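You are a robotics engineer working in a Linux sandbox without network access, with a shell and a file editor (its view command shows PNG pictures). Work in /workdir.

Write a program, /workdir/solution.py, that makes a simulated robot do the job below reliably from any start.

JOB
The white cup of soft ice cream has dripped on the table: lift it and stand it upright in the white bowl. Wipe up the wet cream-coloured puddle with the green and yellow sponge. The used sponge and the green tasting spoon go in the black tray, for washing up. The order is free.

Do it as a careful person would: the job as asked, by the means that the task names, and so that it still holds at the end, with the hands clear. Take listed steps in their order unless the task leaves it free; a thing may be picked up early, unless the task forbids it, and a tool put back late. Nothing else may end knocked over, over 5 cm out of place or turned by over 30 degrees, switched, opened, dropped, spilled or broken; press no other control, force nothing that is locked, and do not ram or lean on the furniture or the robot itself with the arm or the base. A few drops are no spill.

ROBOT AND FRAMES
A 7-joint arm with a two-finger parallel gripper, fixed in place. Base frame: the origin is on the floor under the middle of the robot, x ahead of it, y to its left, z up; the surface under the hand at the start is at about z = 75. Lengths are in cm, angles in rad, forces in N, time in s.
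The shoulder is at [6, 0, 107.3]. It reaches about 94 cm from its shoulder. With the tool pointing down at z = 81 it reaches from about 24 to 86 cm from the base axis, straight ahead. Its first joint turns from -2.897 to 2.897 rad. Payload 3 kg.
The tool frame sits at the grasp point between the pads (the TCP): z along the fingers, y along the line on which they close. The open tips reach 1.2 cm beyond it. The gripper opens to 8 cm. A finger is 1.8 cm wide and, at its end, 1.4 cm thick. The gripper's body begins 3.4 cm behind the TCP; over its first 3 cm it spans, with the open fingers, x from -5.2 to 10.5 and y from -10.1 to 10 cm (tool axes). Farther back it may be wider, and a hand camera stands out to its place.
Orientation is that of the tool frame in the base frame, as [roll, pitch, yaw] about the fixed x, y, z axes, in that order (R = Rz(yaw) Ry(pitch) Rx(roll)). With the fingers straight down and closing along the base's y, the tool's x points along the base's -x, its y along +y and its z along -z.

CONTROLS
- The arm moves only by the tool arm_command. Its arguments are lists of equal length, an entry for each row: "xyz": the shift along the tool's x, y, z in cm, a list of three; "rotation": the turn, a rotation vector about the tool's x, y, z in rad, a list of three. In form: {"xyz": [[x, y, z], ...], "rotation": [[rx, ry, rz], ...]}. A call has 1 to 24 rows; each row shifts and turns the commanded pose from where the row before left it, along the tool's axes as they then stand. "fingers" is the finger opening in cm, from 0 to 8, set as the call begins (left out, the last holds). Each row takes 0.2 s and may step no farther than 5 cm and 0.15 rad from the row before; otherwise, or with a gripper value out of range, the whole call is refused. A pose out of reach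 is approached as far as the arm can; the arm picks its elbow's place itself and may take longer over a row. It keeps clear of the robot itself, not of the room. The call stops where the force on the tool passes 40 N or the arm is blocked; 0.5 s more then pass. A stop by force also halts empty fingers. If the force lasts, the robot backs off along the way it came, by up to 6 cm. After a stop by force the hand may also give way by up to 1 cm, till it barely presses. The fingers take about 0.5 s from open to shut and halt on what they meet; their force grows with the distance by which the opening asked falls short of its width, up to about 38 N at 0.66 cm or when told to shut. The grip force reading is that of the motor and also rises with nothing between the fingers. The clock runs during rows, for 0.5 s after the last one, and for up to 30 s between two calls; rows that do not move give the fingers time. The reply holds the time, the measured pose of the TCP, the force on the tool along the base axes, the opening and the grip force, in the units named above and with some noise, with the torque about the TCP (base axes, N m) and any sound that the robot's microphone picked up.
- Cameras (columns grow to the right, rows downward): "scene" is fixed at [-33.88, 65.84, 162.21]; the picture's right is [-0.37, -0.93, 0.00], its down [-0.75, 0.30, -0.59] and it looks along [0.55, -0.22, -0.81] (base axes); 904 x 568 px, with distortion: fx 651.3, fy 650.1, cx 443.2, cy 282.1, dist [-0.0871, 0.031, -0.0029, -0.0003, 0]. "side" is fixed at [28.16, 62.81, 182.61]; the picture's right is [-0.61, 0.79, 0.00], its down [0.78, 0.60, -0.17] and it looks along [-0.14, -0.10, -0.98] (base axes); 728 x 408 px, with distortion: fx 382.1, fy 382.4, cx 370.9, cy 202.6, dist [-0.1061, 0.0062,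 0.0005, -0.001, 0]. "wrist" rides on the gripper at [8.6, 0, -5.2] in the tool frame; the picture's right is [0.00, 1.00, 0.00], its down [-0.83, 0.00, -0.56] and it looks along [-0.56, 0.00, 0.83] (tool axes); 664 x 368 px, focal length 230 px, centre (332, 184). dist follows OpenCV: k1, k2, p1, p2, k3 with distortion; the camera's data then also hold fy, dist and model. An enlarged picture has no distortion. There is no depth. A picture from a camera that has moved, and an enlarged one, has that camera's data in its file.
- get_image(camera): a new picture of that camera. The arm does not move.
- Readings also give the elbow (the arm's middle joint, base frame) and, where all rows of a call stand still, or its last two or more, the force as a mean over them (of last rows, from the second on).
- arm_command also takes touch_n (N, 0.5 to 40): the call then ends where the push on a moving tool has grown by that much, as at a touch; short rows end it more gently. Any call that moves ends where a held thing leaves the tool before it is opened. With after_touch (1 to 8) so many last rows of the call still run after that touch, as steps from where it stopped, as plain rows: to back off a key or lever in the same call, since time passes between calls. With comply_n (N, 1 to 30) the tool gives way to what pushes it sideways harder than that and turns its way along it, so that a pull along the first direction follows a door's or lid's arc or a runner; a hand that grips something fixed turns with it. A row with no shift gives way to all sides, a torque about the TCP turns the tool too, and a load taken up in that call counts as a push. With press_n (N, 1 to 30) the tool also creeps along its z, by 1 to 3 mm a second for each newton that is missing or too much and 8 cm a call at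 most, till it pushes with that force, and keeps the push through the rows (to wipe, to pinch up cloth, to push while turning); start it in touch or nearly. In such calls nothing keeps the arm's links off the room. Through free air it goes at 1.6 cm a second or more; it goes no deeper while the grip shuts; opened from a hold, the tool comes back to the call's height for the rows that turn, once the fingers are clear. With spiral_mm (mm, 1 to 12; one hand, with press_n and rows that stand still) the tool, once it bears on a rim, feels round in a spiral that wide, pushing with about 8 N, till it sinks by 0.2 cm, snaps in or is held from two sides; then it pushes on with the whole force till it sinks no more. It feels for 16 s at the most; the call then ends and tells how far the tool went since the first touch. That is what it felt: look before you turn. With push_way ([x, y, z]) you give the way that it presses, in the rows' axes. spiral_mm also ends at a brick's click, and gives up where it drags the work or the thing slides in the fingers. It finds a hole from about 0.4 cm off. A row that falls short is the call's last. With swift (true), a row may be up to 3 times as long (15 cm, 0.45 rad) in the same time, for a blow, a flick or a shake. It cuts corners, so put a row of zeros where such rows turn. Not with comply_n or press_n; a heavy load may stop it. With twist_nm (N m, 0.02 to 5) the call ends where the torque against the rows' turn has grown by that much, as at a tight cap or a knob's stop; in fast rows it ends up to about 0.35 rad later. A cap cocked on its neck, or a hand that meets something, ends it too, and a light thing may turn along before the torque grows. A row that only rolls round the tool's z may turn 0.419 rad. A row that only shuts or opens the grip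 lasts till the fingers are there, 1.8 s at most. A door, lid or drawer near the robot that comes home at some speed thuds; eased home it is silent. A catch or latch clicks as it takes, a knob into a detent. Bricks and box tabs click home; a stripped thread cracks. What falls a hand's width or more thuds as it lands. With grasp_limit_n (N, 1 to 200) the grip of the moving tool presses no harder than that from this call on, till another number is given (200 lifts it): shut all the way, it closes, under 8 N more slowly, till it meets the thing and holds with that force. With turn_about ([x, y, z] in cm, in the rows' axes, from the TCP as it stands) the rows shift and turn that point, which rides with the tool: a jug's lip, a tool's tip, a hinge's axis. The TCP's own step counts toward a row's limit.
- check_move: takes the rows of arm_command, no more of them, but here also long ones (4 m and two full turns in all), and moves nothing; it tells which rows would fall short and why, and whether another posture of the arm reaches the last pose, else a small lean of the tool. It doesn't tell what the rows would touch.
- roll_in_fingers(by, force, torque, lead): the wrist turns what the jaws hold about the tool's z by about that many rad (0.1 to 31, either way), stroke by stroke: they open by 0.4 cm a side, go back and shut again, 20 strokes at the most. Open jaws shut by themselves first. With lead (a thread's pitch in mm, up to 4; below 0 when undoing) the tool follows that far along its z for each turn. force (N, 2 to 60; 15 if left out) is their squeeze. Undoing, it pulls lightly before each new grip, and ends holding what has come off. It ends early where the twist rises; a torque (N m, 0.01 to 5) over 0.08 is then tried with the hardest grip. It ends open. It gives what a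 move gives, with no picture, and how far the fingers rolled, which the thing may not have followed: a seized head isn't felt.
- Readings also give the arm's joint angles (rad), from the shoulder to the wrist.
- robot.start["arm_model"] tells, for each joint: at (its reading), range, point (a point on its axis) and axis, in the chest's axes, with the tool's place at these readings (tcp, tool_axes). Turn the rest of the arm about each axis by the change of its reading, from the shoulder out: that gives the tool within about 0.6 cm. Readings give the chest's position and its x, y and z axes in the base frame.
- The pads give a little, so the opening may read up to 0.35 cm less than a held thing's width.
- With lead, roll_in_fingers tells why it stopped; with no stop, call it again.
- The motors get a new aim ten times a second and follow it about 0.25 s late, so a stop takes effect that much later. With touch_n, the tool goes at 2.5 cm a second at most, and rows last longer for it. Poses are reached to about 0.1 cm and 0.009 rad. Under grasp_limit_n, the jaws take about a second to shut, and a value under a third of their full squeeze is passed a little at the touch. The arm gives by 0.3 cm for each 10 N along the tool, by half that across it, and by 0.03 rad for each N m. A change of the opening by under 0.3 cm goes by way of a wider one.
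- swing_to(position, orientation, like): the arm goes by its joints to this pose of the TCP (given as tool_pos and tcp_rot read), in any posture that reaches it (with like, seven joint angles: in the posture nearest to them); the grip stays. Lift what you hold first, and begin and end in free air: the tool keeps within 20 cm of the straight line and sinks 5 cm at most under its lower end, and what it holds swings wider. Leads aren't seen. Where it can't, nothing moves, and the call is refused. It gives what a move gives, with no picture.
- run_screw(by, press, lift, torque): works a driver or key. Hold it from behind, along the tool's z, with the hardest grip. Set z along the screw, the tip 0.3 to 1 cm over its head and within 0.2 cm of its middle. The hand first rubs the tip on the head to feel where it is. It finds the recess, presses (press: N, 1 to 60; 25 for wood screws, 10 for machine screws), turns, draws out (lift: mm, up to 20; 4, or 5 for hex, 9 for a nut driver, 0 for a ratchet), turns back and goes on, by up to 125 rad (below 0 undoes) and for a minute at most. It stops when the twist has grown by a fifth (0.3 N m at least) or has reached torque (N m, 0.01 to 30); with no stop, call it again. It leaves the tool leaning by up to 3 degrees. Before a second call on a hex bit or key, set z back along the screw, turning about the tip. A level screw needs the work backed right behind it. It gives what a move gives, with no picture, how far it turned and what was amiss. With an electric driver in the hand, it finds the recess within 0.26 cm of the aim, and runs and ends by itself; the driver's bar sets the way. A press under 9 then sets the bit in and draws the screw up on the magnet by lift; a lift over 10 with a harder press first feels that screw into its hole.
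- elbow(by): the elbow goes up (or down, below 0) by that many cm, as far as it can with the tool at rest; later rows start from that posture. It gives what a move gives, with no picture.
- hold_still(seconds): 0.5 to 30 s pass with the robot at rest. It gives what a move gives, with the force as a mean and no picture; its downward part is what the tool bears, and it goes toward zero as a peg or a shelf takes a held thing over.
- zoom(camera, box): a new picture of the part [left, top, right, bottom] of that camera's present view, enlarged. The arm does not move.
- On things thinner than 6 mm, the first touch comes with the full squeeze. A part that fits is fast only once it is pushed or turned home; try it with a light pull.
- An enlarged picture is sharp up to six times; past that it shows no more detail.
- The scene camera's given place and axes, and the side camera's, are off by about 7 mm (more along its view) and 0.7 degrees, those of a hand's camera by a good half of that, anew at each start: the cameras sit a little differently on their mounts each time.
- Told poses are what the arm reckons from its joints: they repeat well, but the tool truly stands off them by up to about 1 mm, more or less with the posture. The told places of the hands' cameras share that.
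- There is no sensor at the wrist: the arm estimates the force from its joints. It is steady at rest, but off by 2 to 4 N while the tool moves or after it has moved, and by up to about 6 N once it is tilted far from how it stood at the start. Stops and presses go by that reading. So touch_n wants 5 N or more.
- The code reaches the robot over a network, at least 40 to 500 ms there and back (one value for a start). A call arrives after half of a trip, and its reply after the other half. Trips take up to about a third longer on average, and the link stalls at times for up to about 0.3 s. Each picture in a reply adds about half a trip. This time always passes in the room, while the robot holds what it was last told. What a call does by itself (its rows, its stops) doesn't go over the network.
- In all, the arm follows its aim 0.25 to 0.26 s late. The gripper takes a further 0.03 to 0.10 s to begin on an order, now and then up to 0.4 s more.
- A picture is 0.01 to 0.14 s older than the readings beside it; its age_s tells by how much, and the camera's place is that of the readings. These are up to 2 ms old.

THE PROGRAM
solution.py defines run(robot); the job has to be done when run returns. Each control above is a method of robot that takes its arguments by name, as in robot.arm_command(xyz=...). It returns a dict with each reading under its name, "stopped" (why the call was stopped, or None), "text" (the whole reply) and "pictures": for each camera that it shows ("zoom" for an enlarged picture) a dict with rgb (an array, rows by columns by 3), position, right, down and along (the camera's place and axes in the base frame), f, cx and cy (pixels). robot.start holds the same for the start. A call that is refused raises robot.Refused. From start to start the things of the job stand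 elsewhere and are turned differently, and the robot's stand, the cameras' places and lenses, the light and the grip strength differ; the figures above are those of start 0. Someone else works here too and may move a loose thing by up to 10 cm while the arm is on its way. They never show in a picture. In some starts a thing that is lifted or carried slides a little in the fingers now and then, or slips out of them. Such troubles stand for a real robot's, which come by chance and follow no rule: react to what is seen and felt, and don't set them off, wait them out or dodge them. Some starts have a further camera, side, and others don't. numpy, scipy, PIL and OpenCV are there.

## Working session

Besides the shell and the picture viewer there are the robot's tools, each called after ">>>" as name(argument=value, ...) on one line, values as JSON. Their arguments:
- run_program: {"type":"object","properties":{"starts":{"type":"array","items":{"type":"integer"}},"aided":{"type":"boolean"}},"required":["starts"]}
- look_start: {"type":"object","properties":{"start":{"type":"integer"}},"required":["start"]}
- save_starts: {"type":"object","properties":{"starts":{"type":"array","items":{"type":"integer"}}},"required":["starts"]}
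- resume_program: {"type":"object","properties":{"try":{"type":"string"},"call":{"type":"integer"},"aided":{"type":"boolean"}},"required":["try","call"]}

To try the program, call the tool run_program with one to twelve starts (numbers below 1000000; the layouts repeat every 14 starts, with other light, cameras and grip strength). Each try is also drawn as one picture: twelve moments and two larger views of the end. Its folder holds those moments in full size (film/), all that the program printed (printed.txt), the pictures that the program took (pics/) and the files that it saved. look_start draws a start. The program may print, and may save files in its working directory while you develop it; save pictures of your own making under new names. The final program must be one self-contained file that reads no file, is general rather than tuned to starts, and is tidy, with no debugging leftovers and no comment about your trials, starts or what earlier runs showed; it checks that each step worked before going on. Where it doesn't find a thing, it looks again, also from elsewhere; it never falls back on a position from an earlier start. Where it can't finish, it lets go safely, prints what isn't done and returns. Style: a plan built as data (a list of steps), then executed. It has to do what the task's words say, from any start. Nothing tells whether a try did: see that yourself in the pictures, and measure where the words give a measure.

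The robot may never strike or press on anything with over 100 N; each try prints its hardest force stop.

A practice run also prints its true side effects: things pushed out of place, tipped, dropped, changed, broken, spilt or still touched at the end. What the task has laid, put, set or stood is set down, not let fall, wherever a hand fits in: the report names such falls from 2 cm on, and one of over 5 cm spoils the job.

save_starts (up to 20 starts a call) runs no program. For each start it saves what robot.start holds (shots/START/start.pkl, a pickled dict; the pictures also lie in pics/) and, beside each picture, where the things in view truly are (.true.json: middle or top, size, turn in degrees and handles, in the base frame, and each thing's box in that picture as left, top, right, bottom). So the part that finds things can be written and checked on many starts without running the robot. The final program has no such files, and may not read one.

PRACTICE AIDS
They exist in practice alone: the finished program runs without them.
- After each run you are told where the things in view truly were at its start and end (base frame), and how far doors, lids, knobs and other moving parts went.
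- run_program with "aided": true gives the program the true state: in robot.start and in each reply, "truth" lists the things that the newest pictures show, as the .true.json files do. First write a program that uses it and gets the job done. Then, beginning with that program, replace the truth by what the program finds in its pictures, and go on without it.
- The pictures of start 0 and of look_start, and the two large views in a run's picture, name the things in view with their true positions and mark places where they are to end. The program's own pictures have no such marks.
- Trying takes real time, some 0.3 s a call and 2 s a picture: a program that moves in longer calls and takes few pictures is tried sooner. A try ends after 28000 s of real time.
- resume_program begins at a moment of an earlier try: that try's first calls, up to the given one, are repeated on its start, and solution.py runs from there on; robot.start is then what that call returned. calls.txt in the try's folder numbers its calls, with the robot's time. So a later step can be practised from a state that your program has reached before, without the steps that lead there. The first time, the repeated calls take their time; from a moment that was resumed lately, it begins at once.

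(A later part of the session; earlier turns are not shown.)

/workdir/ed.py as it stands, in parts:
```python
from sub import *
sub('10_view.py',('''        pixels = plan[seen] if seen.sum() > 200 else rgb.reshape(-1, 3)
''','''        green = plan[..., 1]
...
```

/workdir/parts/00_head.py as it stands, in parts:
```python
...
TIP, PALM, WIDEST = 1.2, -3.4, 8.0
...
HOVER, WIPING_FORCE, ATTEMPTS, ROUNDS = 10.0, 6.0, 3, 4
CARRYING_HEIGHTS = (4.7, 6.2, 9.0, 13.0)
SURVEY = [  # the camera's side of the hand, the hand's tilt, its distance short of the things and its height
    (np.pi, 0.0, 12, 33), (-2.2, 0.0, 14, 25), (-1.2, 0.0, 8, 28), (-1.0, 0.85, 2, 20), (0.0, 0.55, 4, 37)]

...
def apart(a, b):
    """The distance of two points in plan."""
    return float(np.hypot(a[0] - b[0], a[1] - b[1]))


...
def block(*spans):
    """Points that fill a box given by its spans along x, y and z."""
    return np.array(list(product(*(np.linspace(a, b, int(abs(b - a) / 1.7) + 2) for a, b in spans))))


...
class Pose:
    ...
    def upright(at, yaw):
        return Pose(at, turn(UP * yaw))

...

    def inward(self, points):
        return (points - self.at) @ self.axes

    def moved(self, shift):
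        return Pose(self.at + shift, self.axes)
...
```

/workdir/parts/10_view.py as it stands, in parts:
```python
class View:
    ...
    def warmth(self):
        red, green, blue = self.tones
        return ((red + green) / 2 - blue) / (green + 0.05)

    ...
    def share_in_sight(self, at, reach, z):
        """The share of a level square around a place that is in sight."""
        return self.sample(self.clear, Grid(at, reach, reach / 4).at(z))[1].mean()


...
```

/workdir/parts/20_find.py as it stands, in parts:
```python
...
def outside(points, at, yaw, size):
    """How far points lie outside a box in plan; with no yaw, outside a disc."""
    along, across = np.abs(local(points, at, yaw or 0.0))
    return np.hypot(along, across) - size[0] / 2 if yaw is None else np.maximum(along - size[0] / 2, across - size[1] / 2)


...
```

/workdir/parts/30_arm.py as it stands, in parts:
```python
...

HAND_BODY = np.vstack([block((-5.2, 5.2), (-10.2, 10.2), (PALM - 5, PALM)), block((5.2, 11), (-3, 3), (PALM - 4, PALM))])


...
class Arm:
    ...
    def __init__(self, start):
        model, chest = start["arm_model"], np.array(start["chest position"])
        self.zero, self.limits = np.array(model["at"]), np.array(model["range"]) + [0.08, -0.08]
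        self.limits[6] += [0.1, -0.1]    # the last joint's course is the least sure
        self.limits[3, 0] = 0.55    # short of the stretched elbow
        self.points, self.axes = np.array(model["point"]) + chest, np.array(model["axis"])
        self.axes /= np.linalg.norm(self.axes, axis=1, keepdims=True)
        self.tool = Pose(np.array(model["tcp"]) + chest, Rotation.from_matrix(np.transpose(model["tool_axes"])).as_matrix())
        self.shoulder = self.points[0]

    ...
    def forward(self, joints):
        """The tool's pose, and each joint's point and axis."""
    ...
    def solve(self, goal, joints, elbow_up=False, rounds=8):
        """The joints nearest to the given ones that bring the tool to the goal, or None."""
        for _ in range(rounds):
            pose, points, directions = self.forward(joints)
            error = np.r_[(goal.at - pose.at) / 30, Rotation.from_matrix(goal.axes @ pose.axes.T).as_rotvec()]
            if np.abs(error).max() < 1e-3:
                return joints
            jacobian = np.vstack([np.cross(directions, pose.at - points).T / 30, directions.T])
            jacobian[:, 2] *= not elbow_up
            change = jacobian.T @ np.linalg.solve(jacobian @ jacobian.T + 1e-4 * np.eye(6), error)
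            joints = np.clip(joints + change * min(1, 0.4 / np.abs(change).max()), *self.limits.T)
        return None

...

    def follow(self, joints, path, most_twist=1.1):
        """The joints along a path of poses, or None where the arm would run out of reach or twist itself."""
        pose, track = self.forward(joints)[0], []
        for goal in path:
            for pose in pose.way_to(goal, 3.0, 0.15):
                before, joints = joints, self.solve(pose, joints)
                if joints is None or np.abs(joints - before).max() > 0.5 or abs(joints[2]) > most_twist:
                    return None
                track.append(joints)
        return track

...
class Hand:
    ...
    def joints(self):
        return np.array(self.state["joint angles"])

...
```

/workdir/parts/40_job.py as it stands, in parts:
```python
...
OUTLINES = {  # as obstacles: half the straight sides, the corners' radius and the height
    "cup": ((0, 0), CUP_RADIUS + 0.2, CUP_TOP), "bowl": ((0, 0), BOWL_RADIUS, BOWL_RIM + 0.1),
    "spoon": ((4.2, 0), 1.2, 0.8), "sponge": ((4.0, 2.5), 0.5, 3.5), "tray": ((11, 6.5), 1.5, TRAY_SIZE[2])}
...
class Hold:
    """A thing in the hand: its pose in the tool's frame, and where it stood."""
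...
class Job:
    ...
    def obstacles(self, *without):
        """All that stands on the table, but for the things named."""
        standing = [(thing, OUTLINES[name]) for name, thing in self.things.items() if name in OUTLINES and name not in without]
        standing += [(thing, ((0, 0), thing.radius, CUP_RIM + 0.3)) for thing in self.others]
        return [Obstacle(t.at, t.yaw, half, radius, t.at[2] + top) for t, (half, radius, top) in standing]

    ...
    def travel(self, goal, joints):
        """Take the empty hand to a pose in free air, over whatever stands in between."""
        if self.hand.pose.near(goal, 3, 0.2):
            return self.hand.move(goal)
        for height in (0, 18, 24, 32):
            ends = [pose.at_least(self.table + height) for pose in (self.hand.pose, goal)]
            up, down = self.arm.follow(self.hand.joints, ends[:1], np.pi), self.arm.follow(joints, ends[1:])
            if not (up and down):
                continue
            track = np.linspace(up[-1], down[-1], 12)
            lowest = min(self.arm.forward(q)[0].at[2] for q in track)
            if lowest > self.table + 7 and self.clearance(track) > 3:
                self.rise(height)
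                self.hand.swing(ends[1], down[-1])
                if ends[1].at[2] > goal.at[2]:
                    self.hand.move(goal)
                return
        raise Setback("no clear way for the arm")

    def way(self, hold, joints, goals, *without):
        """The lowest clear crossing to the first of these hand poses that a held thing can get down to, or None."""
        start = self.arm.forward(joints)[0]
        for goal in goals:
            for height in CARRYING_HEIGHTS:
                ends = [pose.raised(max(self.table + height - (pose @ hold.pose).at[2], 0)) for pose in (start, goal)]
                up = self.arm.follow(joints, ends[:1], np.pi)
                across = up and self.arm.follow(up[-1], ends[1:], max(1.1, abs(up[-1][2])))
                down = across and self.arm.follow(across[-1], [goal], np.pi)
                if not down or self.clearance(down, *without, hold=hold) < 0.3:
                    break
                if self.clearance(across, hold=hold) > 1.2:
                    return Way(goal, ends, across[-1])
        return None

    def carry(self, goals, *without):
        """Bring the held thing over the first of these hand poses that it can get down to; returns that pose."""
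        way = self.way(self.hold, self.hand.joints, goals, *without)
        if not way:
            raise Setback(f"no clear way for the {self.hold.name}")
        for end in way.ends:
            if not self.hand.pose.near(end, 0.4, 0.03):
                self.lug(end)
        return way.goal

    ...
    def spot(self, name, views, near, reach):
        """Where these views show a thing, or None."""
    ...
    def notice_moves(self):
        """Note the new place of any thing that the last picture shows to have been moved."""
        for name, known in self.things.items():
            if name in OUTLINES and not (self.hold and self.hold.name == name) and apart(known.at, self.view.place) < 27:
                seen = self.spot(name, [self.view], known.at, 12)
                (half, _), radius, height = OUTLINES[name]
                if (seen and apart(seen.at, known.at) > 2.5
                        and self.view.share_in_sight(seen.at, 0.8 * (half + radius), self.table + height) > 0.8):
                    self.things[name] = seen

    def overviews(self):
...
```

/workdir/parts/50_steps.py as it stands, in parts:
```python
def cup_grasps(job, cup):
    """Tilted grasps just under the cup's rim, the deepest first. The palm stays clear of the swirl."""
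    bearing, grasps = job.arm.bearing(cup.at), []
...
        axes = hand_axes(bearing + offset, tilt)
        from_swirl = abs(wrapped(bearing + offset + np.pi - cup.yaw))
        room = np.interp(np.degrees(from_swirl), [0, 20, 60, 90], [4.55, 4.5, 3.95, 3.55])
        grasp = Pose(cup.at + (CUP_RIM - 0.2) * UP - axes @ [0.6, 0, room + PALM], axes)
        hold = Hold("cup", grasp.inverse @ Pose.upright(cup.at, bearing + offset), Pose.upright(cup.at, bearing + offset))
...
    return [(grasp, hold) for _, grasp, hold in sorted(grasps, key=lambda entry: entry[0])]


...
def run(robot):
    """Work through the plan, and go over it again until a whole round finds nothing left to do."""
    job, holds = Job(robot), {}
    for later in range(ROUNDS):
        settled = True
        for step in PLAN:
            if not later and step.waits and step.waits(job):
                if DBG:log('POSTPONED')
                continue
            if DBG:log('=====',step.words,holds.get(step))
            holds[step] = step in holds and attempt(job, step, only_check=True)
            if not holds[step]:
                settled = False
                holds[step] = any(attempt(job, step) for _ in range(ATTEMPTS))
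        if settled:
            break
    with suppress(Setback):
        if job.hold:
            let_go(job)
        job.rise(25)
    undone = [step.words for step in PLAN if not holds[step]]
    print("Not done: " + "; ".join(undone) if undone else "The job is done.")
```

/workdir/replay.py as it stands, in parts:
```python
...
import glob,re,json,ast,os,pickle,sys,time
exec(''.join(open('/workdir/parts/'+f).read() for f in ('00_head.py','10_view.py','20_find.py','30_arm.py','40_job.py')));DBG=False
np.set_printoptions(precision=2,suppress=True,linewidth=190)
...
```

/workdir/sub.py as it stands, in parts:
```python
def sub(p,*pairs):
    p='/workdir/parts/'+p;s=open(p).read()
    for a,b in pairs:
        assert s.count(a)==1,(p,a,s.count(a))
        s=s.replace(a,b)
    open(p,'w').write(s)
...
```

```bash
cd /workdir && cat > e1.py <<'EOF'
from sub import *
sub('00_head.py',('''    def inward(self, points):
        return (points - self.at) @ self.axes

''',''))
sub('10_view.py',('''        red, green, blue = self.tones
        return np.maximum(self.green,''','''        _, green, blue = self.tones
        return np.maximum(self.green,'''))
sub('20_find.py',('''    return np.hypot(along, across) - size[0] / 2 if yaw is None else np.maximum(along - size[0] / 2, across - size[1] / 2)
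''','''    if yaw is None:
        return np.hypot(along, across) - size[0] / 2
    return np.maximum(along - size[0] / 2, across - size[1] / 2)
'''))
sub('30_arm.py',('''(PALM - 5, PALM)), block((5.2, 11)''','''(PALM - 5, PALM)),
                       block((5.2, 11)'''),
('''        self.tool = Pose(np.array(model["tcp"]) + chest, Rotation.from_matrix(np.transpose(model["tool_axes"])).as_matrix())
''','''        tool_axes = Rotation.from_matrix(np.transpose(model["tool_axes"])).as_matrix()
        self.tool = Pose(np.array(model["tcp"]) + chest, tool_axes)
'''))
sub('40_job.py',('''        standing = [(thing, OUTLINES[name]) for name, thing in self.things.items() if name in OUTLINES and name not in without]
''','''        standing = [(self.things[name], OUTLINES[name]) for name in OUTLINES if name in self.things.keys() - without]
'''),
('''        for name, known in self.things.items():
            if name in OUTLINES and not (self.hold and self.hold.name == name) and apart(known.at, self.view.place) < 27:
                seen = self.spot(name, [self.view], known.at, 12)
                (half, _), radius, height = OUTLINES[name]
                if (seen and apart(seen.at, known.at) > 2.5
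                        and self.view.share_in_sight(seen.at, 0.8 * (half + radius), self.table + height) > 0.8):
                    self.things[name] = seen
''','''        for name, ((half, _), radius, height) in OUTLINES.items():
            known = self.things.get(name)
            if not known or (self.hold and self.hold.name == name) or apart(known.at, self.view.place) > 27:
                continue
            seen = self.spot(name, [self.view], known.at, 12)
            if seen and apart(seen.at, known.at) > 2.5:
                if self.view.share_in_sight(seen.at, 0.8 * (half + radius), self.table + height) > 0.8:
                    self.things[name] = seen
'''))
sub('50_steps.py',('''        hold = Hold("cup", grasp.inverse @ Pose.upright(cup.at, bearing + offset), Pose.upright(cup.at, bearing + offset))
''','''        origin = Pose.upright(cup.at, bearing + offset)
        hold = Hold("cup", grasp.inverse @ origin, origin)
'''),
('''    for later in range(ROUNDS):''','''    for rounds_done in range(ROUNDS):'''),
('''if not later and step.waits''','''if rounds_done == 0 and step.waits'''))
EOF
python3 e1.py && FINAL=1 ./build.sh && sed -n '/^def cup_grasps/,$p' solution.py && bash mc.sh 300 100
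```

```text
def cup_grasps(job, cup):
    """Tilted grasps just under the cup's rim, the deepest first. The palm stays clear of the swirl."""
    bearing, grasps = job.arm.bearing(cup.at), []
    for offset, tilt in product(np.radians(np.arange(0, -171, -10)), np.radians([50, 44, 56])):
        axes = hand_axes(bearing + offset, tilt)
        from_swirl = abs(wrapped(bearing + offset + np.pi - cup.yaw))
        room = np.interp(np.degrees(from_swirl), [0, 20, 60, 90], [4.55, 4.5, 3.95, 3.55])
        grasp = Pose(cup.at + (CUP_RIM - 0.2) * UP - axes @ [0.6, 0, room + PALM], axes)
        origin = Pose.upright(cup.at, bearing + offset)
        hold = Hold("cup", grasp.inverse @ origin, origin)
        grasps.append((room + 0.1 * abs(offset + 0.9) + 0.5 * abs(tilt - 0.86), grasp, hold))
    return [(grasp, hold) for _, grasp, hold in sorted(grasps, key=lambda entry: entry[0])]


def sides_along(job, thing):
    """The two ways to line the hand up with a long thing; first the one that leaves the wrist more room to turn."""
    easiest = job.arm.bearing(thing.at) + np.pi - job.arm.limits[6].mean()
    return sorted((thing.yaw, thing.yaw + np.pi), key=lambda side: abs(wrapped(side - easiest)))


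def spoon_grasps(job, spoon):
    """Grasps from above across the spoon's handle, with the fingertips on the table."""
    for along, side in product((0.3, -1.0, 1.4, -2.5, -3.8), sides_along(job, spoon)):
        grasp = Pose(spoon.at + along * heading(spoon.yaw) + TIP * UP, hand_axes(side))
        yield grasp, Hold("spoon", grasp.inverse @ spoon.pose, spoon.pose)


def sponge_grasps(job, sponge):
    """Grasps from above across the sponge's width, leaning outward only as far as the reach demands."""
    bearing = job.arm.bearing(sponge.at)
    for height, lean, side in product((2.6, 3.2), np.radians([0, 5, 10, 15, 20]), sides_along(job, sponge)):
        grasp = Pose(sponge.at + height * UP, hand_axes(side, lean, bearing))
        squared = Pose(grasp.at, hand_axes(side, lean * np.cos(bearing - side)))    # the pads square it up
        yield grasp, Hold("sponge", squared.inverse @ sponge.pose, sponge.pose)


def bowl_places(job):
    """The middle of the bowl's floor, with the hand coming from one side or another."""
    bowl = job.things["bowl"]
    for offset in np.radians([-40, -30, -55, -20, -70, -10, -90, 0]):
        yield Pose.upright(bowl.at + BOWL_FLOOR * UP, job.arm.bearing(bowl.at) + offset)


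def tray_places(job, name, wanted):
    """Free places across the tray; first those nearest to the wanted distance from its middle towards its far end."""
    tray = job.things["tray"]
    outward = tray.yaw + np.pi * (np.cos(tray.yaw - job.arm.bearing(tray.at)) < 0)
    held = job.hand.pose @ job.hold.pose if job.hold else job.things[name].pose
    yaws = sorted((tray.yaw + np.pi / 2, tray.yaw - np.pi / 2), key=lambda yaw: -heading(yaw) @ held.axes[:, 0])
    for along, yaw in product(sorted(np.arange(-8, 8.1, 0.5), key=lambda along: abs(along - wanted)), yaws):
        place = Pose.upright(tray.at + along * heading(outward) + TRAY_FLOOR * UP, yaw)
        body = place.outward(BODIES[name])
        if job.tray_margin(body) > 1.0 and min(o.distance(body).min() for o in job.obstacles(name, "tray")) > 1.0:
            yield place


def creep_round_cup(hand, grasp):
    """Creep down to the grasp; at a touch on the way, take a shallower one."""
    if hand.feel_down(grasp.at[2], 0.12):
        hand.move(hand.pose.moved(-0.4 * grasp.axes[:, 2]))
        hand.feel_down(grasp.at[2], 0.06)


def creep_to_table(hand, grasp):
    """Creep down until the fingertips touch, and ease them off."""
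    if hand.feel_down(grasp.at[2] - 0.4, 0.05):
        hand.move(hand.pose.raised(0.06))


@dataclass(frozen=True)
class Handling:
    """A thing's grasps, the height and the manner of the last approach to them, and where the thing goes."""
    grasps: Callable
    creep: float
    close_in: Callable
    target: str
    places: Callable


HANDLING = {
    "cup": Handling(cup_grasps, 1.0, creep_round_cup, "bowl", bowl_places),
    "spoon": Handling(spoon_grasps, 0.5, creep_to_table, "tray", lambda job: tray_places(job, "spoon", 7.5)),
    "sponge": Handling(sponge_grasps, 0.8, lambda hand, grasp: hand.feel_down(grasp.at[2], 0.25),
                       "tray", lambda job: tray_places(job, "sponge", -1.0))}


def goals_for(job, hold):
    """The hand's poses that set a held thing down where it goes."""
    return (hold.hand_for(place) for place in HANDLING[hold.name].places(job))


def viewpoints(job, hold):
    """The hand's poses from which the place where a held thing goes shows beside it."""
    short, height = (11, CARRYING_HEIGHTS[0] - BOWL_FLOOR) if hold.name == "cup" else (0, 7.5)
    return (goal.moved(height * UP + short * np.cross(goal.axes[:, 1], UP)) for goal in goals_for(job, hold))


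def plan_grasp(job, name):
    """The best grasp from which the arm can also take the thing where it goes: pose, hold and the posture above it."""
    handling = HANDLING[name]
    for grasp, hold in handling.grasps(job, job.things[name]):
        joints = job.arm.posture(grasp)
        above = joints is not None and job.arm.follow(joints, [grasp.raised(HOVER)])
        resting_on = [handling.target] if name != "cup" and hold.origin.at[2] > job.table else []
        if not above or job.clearance([joints], name, *resting_on, opening=GRIPS[name].opening) < 0.3:
            continue
        near = job.way(hold, joints, islice(viewpoints(job, hold), 8))
        if near and job.way(hold, near.joints, islice(goals_for(job, hold), 8), handling.target):
            return grasp, hold, above[-1]
    raise Setback(f"no grasp of the {name} will do")


def drift_of(job, name, needed=False):
    """Look at a thing from where the hand is; returns the small move from its noted place to its seen one."""
    known = job.things[name]
    seen = job.spot(name, [job.look()], known.at, 14)
    if not seen and needed:
        raise Setback(f"the {name} isn't where it was")
    job.things[name] = seen = seen or known
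    twist = 0.0 if name == "cup" else wrapped(2 * (seen.yaw - known.yaw)) / 2
    if apart(seen.at, known.at) > (2.2 if name == "sponge" else 1.2) or abs(twist) > 0.2:
        raise Setback(f"the {name} has been moved")
    return Pose.upright(seen.at, twist) @ Pose.upright(-known.at, 0.0)


def take(job, name):
    """Close in on a thing, looking at it on the way, then grip it and lift it."""
    hand, grip, handling = job.hand, GRIPS[name], HANDLING[name]
    job.locate(name)
    job.notice_moves()
    grasp, hold, joints = plan_grasp(job, name)
    job.travel(grasp.raised(HOVER), joints)
    tall = name == "cup"    # a blind grasp would knock it over; flat things show too much aslant from close by
    grasp = drift_of(job, name, needed=tall) @ grasp
    hand.move(grasp.raised(4), step=2, fingers=grip.opening)
    closer = drift_of(job, name, needed=tall) @ grasp
    if tall or apart(closer.at, grasp.at) > 0.7:
        grasp = closer
    hand.move(grasp.raised(handling.creep), step=2, exact=True)
    drift_of(job, name)
    handling.close_in(hand, grasp)
    hand.grip(grip.shut, grip.force)
    job.hold, hold.origin = hold, Pose.upright(job.things[name].at, hold.origin.yaw)
    if not job.holding():
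        raise Setback(f"the fingers missed the {name}")
    job.lug(hand.pose.raised(CARRYING_HEIGHTS[0]), step=0.6)


def measure_cup_in_hand(job):
    """See by its rim, from straight above, whether the cup has slid in the fingers."""
    hand = job.hand.pose
    rim = (hand @ job.hold.pose).at + CUP_RIM * UP
    middle, _, share = fit_rim(View(job.view.picture, job.view.fix), rim, rim[2], CUP_RADIUS, thin=True, slack=0.45)
    if share > 0.5:
        job.hold.pose = job.hold.pose.moved(np.r_[middle - rim[:2], 0] @ hand.axes)


def bring_near(job, target):
    """Carry the held thing to where its target shows beside it, and see that the target hasn't been moved."""
    slack = 0.8 if target == "bowl" else 1.3
    for _ in range(4):
        known = job.things[target]
        job.carry(viewpoints(job, job.hold))
        seen = job.spot(target, [job.look()], known.at, 14)
        if not seen:
            job.lug(job.hand.pose.raised(8))
            seen = job.spot(target, [job.look()], known.at, 18)
        if not seen:
            raise Setback(f"the {target} isn't where it was")
        if apart(seen.at, known.at) < slack and abs(wrapped(2 * (seen.yaw - known.yaw))) < 0.3:
            return
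        job.things[target] = seen
    raise Setback(f"the {target} doesn't stay put")


def release(job):
    """Open the fingers and draw them back and up."""
    hand, opening = job.hand, GRIPS[job.hold.name].opening if job.hold else WIDEST
    job.hold = None
    hand.grip(opening)
    back = hand.pose.moved(-2 * hand.pose.axes[:, 2])
    hand.move(back, back.raised(HOVER - 2).at_least(job.table + CUP_TOP + 3), step=2)


def set_down(job, goal):
    """Lower the held thing to this pose of the hand until it bears, and let go of it."""
    hand, name = job.hand, job.hold.name
    job.lug(goal.raised(min(hand.pose.at[2] - goal.at[2], 4.5)))
    met = hand.feel_down(goal.at[2] + 0.8, 0.3) or hand.feel_down(goal.at[2] - 1.3, 0.09)
    if not job.holding():
        raise Setback(f"the {name} slipped out")
    if not met or hand.pose.at[2] > goal.at[2] + 1.8:
        raise Setback(f"the {name} didn't come to bear where it should")
    place = hand.pose @ job.hold.pose
    job.things[name] = Thing(np.r_[place.at[:2], job.level(name, place.at)], place.yaw)
    release(job)


def put_away(job, name):
    """Take a thing, unless it is in the hand already, and set it down where it goes."""
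    target = HANDLING[name].target
    if not job.hold:
        job.locate(target)
        take(job, name)
    bring_near(job, target)
    if name == "cup":
        measure_cup_in_hand(job)
    set_down(job, job.carry(goals_for(job, job.hold), target))


def wiping_lanes(job, hold, joints, wet):
    """The corners of a rectangle round which the sponge covers the wet points without meeting anything, or None.

    The best is the one that overruns them most, keeps the most room and turns the hand least.
    """
    middle, now = np.r_[wet.mean(0), job.table], (job.arm.forward(joints)[0] @ hold.pose).yaw
    shape, obstacles = np.vstack([HAND_BODY, hold.body]), job.obstacles("sponge")
    ends, sides = (1.5, 0.7), (3.5, 1.0, -1.0)
    options = sorted(product(np.radians(np.arange(-165, 181, 15)), (2.0, 0.8), ends, ends, sides, sides),
                     key=lambda option: 0.3 * abs(option[0]) - np.dot(option[1:], [0.8, 1, 1, 0.3, 0.3]))
    for twist, room, back, front, right, left in options:
        along, across = local(wet, middle, now + twist)
        lanes = min(along.min() + SPONGE_SIZE[0] / 2 - back, 0), max(along.max() - SPONGE_SIZE[0] / 2 + front, 0)
        span = np.linspace(across.min() - right, across.max() + left, 7)
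        frame = Pose.upright(middle, now + twist)
        spots = [[hold.hand_for(frame.moved(frame.axes @ [x, y, 0])) for y in span] for x in lanes]
        swept = np.vstack([pose.outward(shape) for lane in spots for pose in lane])
        if all(obstacle.distance(swept).min() > room for obstacle in obstacles):
            corners = [lane[end] for lane in spots for end in (0, -1)]
            way = job.way(hold, joints, corners[:1])
            if way and job.arm.follow(way.joints, corners):
                return corners
    return None


def wipe(job, name):
    """Rub the sponge to and fro over what is wet, lane by lane."""
    hand, puddle = job.hand, job.known("puddle")
    if not job.hold:
        job.known("tray")
        take(job, name)
    seen = job.spot("puddle", [job.look_down_on(puddle.at)], puddle.at, 8)
    if job.wet is None:
        job.wet = np.vstack([puddle.points, seen.points]) if seen and apart(seen.at, puddle.at) < 4 else puddle.points
        job.things["puddle"] = patch(job.wet, job.table)
    job.notice_moves()
    corners = wiping_lanes(job, job.hold, hand.joints, job.wet)
    if not corners:
        raise Setback("no room to wipe")
    job.carry(corners[:1])
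    job.lug(corners[0].raised(0.8))
    pressing = dict(press_n=WIPING_FORCE, push_way=(-UP @ hand.pose.axes).tolist())
    hand.rest(**pressing)
    for lane in (corners[:2], corners[2:]) * 2:
        job.lug(*(corner.raised(hand.pose.at[2] - corner.at[2]) for corner in (*lane, lane[0])), step=1.0, **pressing)
        if hand.pose.at[2] < job.table + TIP + 0.25:
            raise Setback("the sponge has slid in the fingers")
    job.lug(hand.pose.raised(3))


def cup_would_hinder(job):
    """Whether the cup, once in the bowl, would leave no room to take the spoon or the sponge, or to wipe."""
    present = job.things
    if set(present) != set(FINDERS):
        return False
    job.things = {**present, "cup": Thing(present["bowl"].at + BOWL_FLOOR * UP)}
    try:
        plan_grasp(job, "spoon")
        _, hold, joints = plan_grasp(job, "sponge")
        return not wiping_lanes(job, hold, joints, present["puddle"].points)
    except Setback:
        return True
    finally:
        job.things = present


def cup_in_bowl(job, name):
    cup = job.locate(name)
    bowl = job.spot("bowl", [job.view], cup.at, 8)
    if bowl:
        job.things["bowl"] = bowl
    return bool(bowl) and apart(cup.at, bowl.at) < 1.0


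def in_tray(job, name):
    if job.hold:
        return False
    job.locate("tray")
    thing = job.spot(name, [job.view], job.things["tray"].at, 16) or job.locate(name)
    job.things[name] = thing
    return job.tray_margin(thing.pose.outward(BODIES[name])) > -0.5


def table_dry(job, _):
    puddle = job.known("puddle")
    film = find_film(job.look_down_on(puddle.at), puddle)
    if len(film):
        job.wet = film
    return not len(film)


@dataclass(frozen=True)
class Step:
    """A piece of the job: the thing it takes, how it is done, how to see that it holds, and why it may have to wait."""
    words: str
    thing: str
    do: Callable
    holds: Callable
    waits: Callable = None


PLAN = [
    Step("look the table over", None, survey, lambda job, _: job.calibrated),
    Step("stand the cup in the bowl", "cup", put_away, cup_in_bowl, waits=cup_would_hinder),
    Step("put the spoon in the tray", "spoon", put_away, in_tray),
    Step("wipe up the puddle", "sponge", wipe, table_dry),
    Step("put the sponge in the tray", "sponge", put_away, in_tray)]


def let_go(job):
    """Empty the hand safely: what it still holds goes back where it stood, or where it belongs, or straight down."""
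    hand = job.hand
    hand.rest()
    if job.holding():
        try:
            goals = [job.hold.hand_for(job.hold.origin), *goals_for(job, job.hold)]
            return set_down(job, job.carry(goals, HANDLING[job.hold.name].target))
        except Setback:
            if job.holding():
                hand.feel_down(job.table + TIP, 0.15)
    if job.hold:
        job.things[job.hold.name].at[:2] = (hand.pose @ job.hold.pose).at[:2]
    if hand.pose.at[2] < job.table + CUP_TOP + 3 or hand.opening < WIDEST - 0.5:
        release(job)


def attempt(job, step, only_check=False):
    """Do a step and see whether it holds. After a setback the hand is left empty and clear."""
    try:
        if job.hold and job.hold.name != step.thing:
            let_go(job)
        if not only_check:
            step.do(job, step.thing)
        return step.holds(job, step.thing)
    except Setback as setback:
        print(f"Setback in '{step.words}': {setback}")
        with suppress(Setback):
            let_go(job)
        return False


def run(robot):
    """Work through the plan, and go over it again until a whole round finds nothing left to do."""
    job, holds = Job(robot), {}
    for rounds_done in range(ROUNDS):
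        settled = True
        for step in PLAN:
            if rounds_done == 0 and step.waits and step.waits(job):
                continue
            holds[step] = step in holds and attempt(job, step, only_check=True)
            if not holds[step]:
                settled = False
                holds[step] = any(attempt(job, step) for _ in range(ATTEMPTS))
        if settled:
            break
    with suppress(Setback):
        if job.hold:
            let_go(job)
        job.rise(25)
    undone = [step.words for step in PLAN if not holds[step]]
    print("Not done: " + "; ".join(undone) if undone else "The job is done.")
total 200 clean 187 failed 6
320 2s (2.0, 'rows', 'spoon', None) (["fell short", 'The job is done.'], 'tray(15,42,51) bowl(44,75,98) cup(45,55,-72) spoon(36,59,-75) sponge(19,75,-155) puddle(30,69,0)')
327 4s (1.1, 'rows', 'sponge', 'spoon') (["no grasp of the spoon will do", 'The job is done.'], 'tray(9,46,-129) bowl(43,60,125) cup(33,46,-165) spoon(37,35,-163) sponge(9,81,179) puddle(30,64,0)')
330 1s (2.0, 'rows', 'spoon', None) (["fell short", 'The job is done.'], 'tray(17,43,-116) bowl(36,83,136) cup(46,65,-71) spoon(42,39,56) sponge(15,81,-134) puddle(30,69,0)')
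338 3s (0.4, 'rows', 'bowl', 'cup') (["no grasp of the spoon will do", 'Not done: put the spoon in the tray'], 'tray(18,49,38) bowl(45,67,130) cup(48,55,54) spoon(36,56,-78) sponge(14,74,-163) puddle(30,69,0)')
345 1s (2.0, 'rows', 'spoon', None) (["no clear way for the arm", 'The job is done.'], 'tray(11,51,-114) bowl(42,83,-170) cup(40,58,154) spoon(43,32,-37) sponge(10,76,71) puddle(30,64,0)')
357 4s (0.7, 'rows', 'cup', 'spoon') (["fell short", "no clear way for the arm", "no clear way for the arm", "no clear way for the arm", "no clear way for the arm", 'Not done: stand the cup in the bowl; put the spoon in the tray; wipe up the puddle; put the sponge in the tray'], 'tray(10,36,179) bowl(43,68,137) cup(31,44,-11) sp
366 3s (2.0, 'rows', 'spoon', None) (["fell short", "no clear way for the arm", "no clear way for the arm", "no clear way for the arm", "no clear way for the arm", 'Not done: stand the cup in the bowl; put the spoon in the tray; wipe up the puddle; put the sponge in the tray'], 'tray(9,34,2) bowl(42,71,116) cup(41,52,-44) spoon(
383 15s (0.4, 'rows', 'bowl', 'spoon') (["no room to wipe", 'Not done: wipe up the puddle'], 'tray(16,51,98) bowl(21,74,41) cup(36,56,-141) spoon(43,33,-150) sponge(8,80,125) puddle(30,64,0)')
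403 2s (0.1, 'rows', 'cup', 'sponge') (["no grasp of the spoon will do", 'Not done: put the spoon in the tray'], 'tray(18,39,142) bowl(46,58,-81) cup(23,56,78) spoon(45,43,-39) sponge(17,78,171) puddle(30,64,0)')
409 2s (2.0, 'rows', 'spoon', None) (["fell short", "no grasp of the sponge will do", 'The job is done.'], 'tray(6,33,134) bowl(44,72,165) cup(34,54,107) spoon(33,42,-9) sponge(2,71,100) puddle(25,64,0)')
417 4s (0.4, 'rows', 'bowl', 'cup') (["no grasp of the spoon will do", 'The job is done.'], 'tray(7,56,-37) bowl(38,67,-23) cup(43,56,-77) spoon(36,52,-57) sponge(-0,82,23) puddle(25,69,0)')
433 2s (0.8, 'rows', 'cup', 'sponge') (["no grasp of the spoon will do", 'Not done: put the spoon in the tray'], 'tray(14,38,108) bowl(44,59,-72) cup(19,58,-141) spoon(31,50,144) sponge(6,76,159) puddle(30,64,0)')
449 2s (1.1, 'rows', 'sponge', 'spoon') (["no grasp of the spoon will do", 'The job is done.'], 'tray(13,60,-164) bowl(31,83,49) cup(50,58,-145) spoon(47,45,-169) sponge(18,81,90) puddle(35,69,0)')

479 2s (0.1, 'rows', 'cup', 'sponge') ok
```

```bash
cd /workdir && cat > e1.py <<'EOF'
from sub import *
sub('30_arm.py',
('''        self.zero, self.limits = np.array(model["at"]), np.array(model["range"]) + [0.08, -0.08]
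        self.limits[6] += [0.1, -0.1]    # the last joint's course is the least sure
        self.limits[3, 0] = 0.55    # short of the stretched elbow
''','''        self.zero, self.ranges = np.array(model["at"]), np.array(model["range"])
        self.limits = self.ranges + [0.1, -0.1]    # what plans keep to
        self.limits[2] = -1.1, 1.1    # the elbow stays up
        self.limits[3, 0] = 0.58    # and short of stretched
        self.limits[6] += [0.08, -0.08]    # the last joint's course is the least sure
'''),
('''            joints = np.clip(joints + change * min(1, 0.4 / np.abs(change).max()), *self.limits.T)
''','''            joints = np.clip(joints + change * min(1, 0.4 / np.abs(change).max()), *bounds.T)
'''),
('''bring the tool to the goal, or None."""
        for _ in range(rounds):''','''bring the tool to the goal, or None."""
        bounds = self.limits if elbow_up else self.ranges
        for _ in range(rounds):'''),
("def follow(self, joints, path, most_twist=1.1):","def follow(self, joints, path, leeway=0.0):"),
('''or None where the arm would run out of reach or twist itself."""
        pose, track = self.forward(joints)[0], []
''','''or None where one would pass its limit by more than the leeway."""
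        pose, track = self.forward(joints)[0], []
        low, high = np.minimum(self.limits[:, 0], joints) - leeway, np.maximum(self.limits[:, 1], joints) + leeway
'''),
("or abs(joints[2]) > most_twist:","or np.any((joints < low) | (joints > high)):"))
sub('40_job.py',
('''            up, down = self.arm.follow(self.hand.joints, ends[:1], np.pi), self.arm.follow(joints, ends[1:])
''','''            up, down = self.arm.follow(self.hand.joints, ends[:1], np.pi), self.arm.follow(joints, ends[1:], LEEWAY)
'''),
("def way(self, hold, joints, goals, *without):","def way(self, hold, joints, goals, *without, leeway=0.0):"),
('''self.arm.follow(up[-1], ends[1:], max(1.1, abs(up[-1][2])))''','''self.arm.follow(up[-1], ends[1:], leeway)'''),
('''self.arm.follow(across[-1], [goal], np.pi)''','''self.arm.follow(across[-1], [goal], leeway)'''),
('''        way = self.way(self.hold, self.hand.joints, goals, *without)
''','''        task = self.hold, self.hand.joints, list(goals), *without
        way = self.way(*task) or self.way(*task, leeway=LEEWAY)
'''))
sub('00_head.py',("CARRYING_HEIGHTS = (4.7, 6.2, 9.0, 13.0)\n","CARRYING_HEIGHTS = (4.7, 6.2, 9.0, 13.0)\nLEEWAY = 0.07    # by how much a joint may pass its planned limit once the arm is under way\n"))
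EOF
python3 e1.py && FINAL=1 ./build.sh && awk 'length>120' solution.py; bash mc.sh 300 150;  python3 mc_real.py 0
```

```text
total 300 clean 288 failed 6
320 2s (2.0, 'rows', 'spoon', None) (["fell short", 'The job is done.'], 'tray(15,42,51) bowl(44,75,98) cup(45,55,-72) spoon(36,59,-75) sponge(19,75,-155) puddle(30,69,0)')
327 4s (1.1, 'rows', 'sponge', 'spoon') (["no grasp of the spoon will do", 'The job is done.'], 'tray(9,46,-129) bowl(43,60,125) cup(33,46,-165) spoon(37,35,-163) sponge(9,81,179) puddle(30,64,0)')
338 2s (0.4, 'rows', 'bowl', 'cup') (["no grasp of the spoon will do", 'Not done: put the spoon in the tray'], 'tray(18,49,38) bowl(45,67,130) cup(48,55,54) spoon(36,56,-78) sponge(14,74,-163) puddle(30,69,0)')
383 15s (0.4, 'rows', 'bowl', 'spoon') (["no room to wipe", 'Not done: wipe up the puddle'], 'tray(16,51,98) bowl(21,74,41) cup(36,56,-141) spoon(43,33,-150) sponge(8,80,125) puddle(30,64,0)')
403 2s (0.1, 'rows', 'cup', 'sponge') (["no grasp of the spoon will do", 'Not done: put the spoon in the tray'], 'tray(18,39,142) bowl(46,58,-81) cup(23,56,78) spoon(45,43,-39) sponge(17,78,171) puddle(30,64,0)')
417 4s (0.4, 'rows', 'bowl', 'cup') (["no grasp of the spoon will do", 'The job is done.'], 'tray(7,56,-37) bowl(38,67,-23) cup(43,56,-77) spoon(36,52,-57) sponge(-0,82,23) puddle(25,69,0)')
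433 2s (0.8, 'rows', 'cup', 'sponge') (["no grasp of the spoon will do", 'Not done: put the spoon in the tray'], 'tray(14,38,108) bowl(44,59,-72) cup(19,58,-141) spoon(31,50,144) sponge(6,76,159) puddle(30,64,0)')
449 1s (1.1, 'rows', 'sponge', 'spoon') (["no grasp of the spoon will do", 'The job is done.'], 'tray(13,60,-164) bowl(31,83,49) cup(50,58,-145) spoon(47,45,-169) sponge(18,81,90) puddle(35,69,0)')
501 4s (0.7, 'rows', 'cup', 'sponge') (["no grasp of the spoon will do", "no grasp of the sponge will do", "no grasp of the sponge will do", 'Not done: put the spoon in the tray'], 'tray(19,47,21) bowl(49,67,81) cup(23,69,-151) spoon(46,53,179) sponge(12,78,-145) puddle(35,69,0)')
541 2s (3.6, 'rows', 'bowl', 'sponge') (["no grasp of the spoon will do", 'Not done: put the spoon in the tray'], 'tray(11,39,21) bowl(47,63,-2) cup(36,47,-30) spoon(48,52,-3) sponge(17,72,-108) puddle(30,64,0)')
550 1s (1.1, 'rows', 'sponge', 'spoon') (["no grasp of the spoon will do", 'The job is done.'], 'tray(17,43,-65) bowl(32,82,170) cup(49,53,-45) spoon(48,40,177) sponge(19,80,-94) puddle(35,64,0)')
597 1s (1.1, 'rows', 'cup', 'sponge') (["no grasp of the spoon will do", 'The job is done.'], 'tray(14,47,2) bowl(24,84,-145) cup(38,56,158) spoon(40,42,-155) sponge(12,79,110) puddle(30,69,0)')

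479 1s (0.1, 'rows', 'cup', 'sponge') ok
0 0  hinder False (2.0, 'rows', 'spoon', None) ['The job is done.'] 
1 0  hinder False (2.0, 'rows', 'spoon', None) ['The job is done.'] 
2 0  hinder False (1.5, 'rows', 'sponge', 'spoon') ['The job is done.'] 
3 0  hinder False (2.0, 'rows', 'spoon', None) ['The job is done.'] 
4 0  hinder False (2.0, 'rows', 'spoon', None) ['The job is done.'] 
5 0  hinder False (1.5, 'rows', 'sponge', 'spoon') ['The job is done.'] 
6 0  hinder False (1.9, 'rows', 'spoon', None) ['The job is done.'] 
7 0  hinder False (1.4, 'rows', 'cup', 'sponge') ['The job is done.'] 
8 0  hinder False (0.4, 'rows', 'bowl', 'cup') ['The job is done.'] 
9 0  hinder False (0.8, 'rows', 'bowl', None) ['The job is done.'] 
10 0  hinder False (2.0, 'rows', 'spoon', None) ['The job is done.'] 
11 0  hinder False (1.4, 'rows', 'bowl', 'sponge') ['The job is done.'] 
12 0  hinder False (2.0, 'rows', 'spoon', None) ['The job is done.'] 
13 0  hinder False (2.0, 'rows', 'spoon', None) ['The job is done.'] 
14 failed 0 postponed 0
```

```bash
cd /workdir && ls && wc -l solution.py && grep -n "DBG\|truth" solution.py | head
```

```text
__pycache__
base.py
build.sh
dbg_mc.py
dev.py
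ds.pkl
ds.py
e.py
e1.py
ed.py
fit0.py
inj.py
inj2.py
kin.py
lg.sh
mc.py
mc.sh
mc_real.py
mkds.py
montage.py
parts
parts_v1
parts_v2
parts_v3
pic_at.py
pics
real.py
replay.py
runs
shots
show_truth.py
solution.py
start0
sub.py
t2.py
t3.py
t4.py
t5.py
t6.py
t_a.py
t_any.py
t_bowl.py
t_cal.py
t_cup2.py
t_find.py
t_fp.py
t_oth.py
t_rim.py
t_rim2.py
t_tray.py
t_wipe.py
v
1379 solution.py
```

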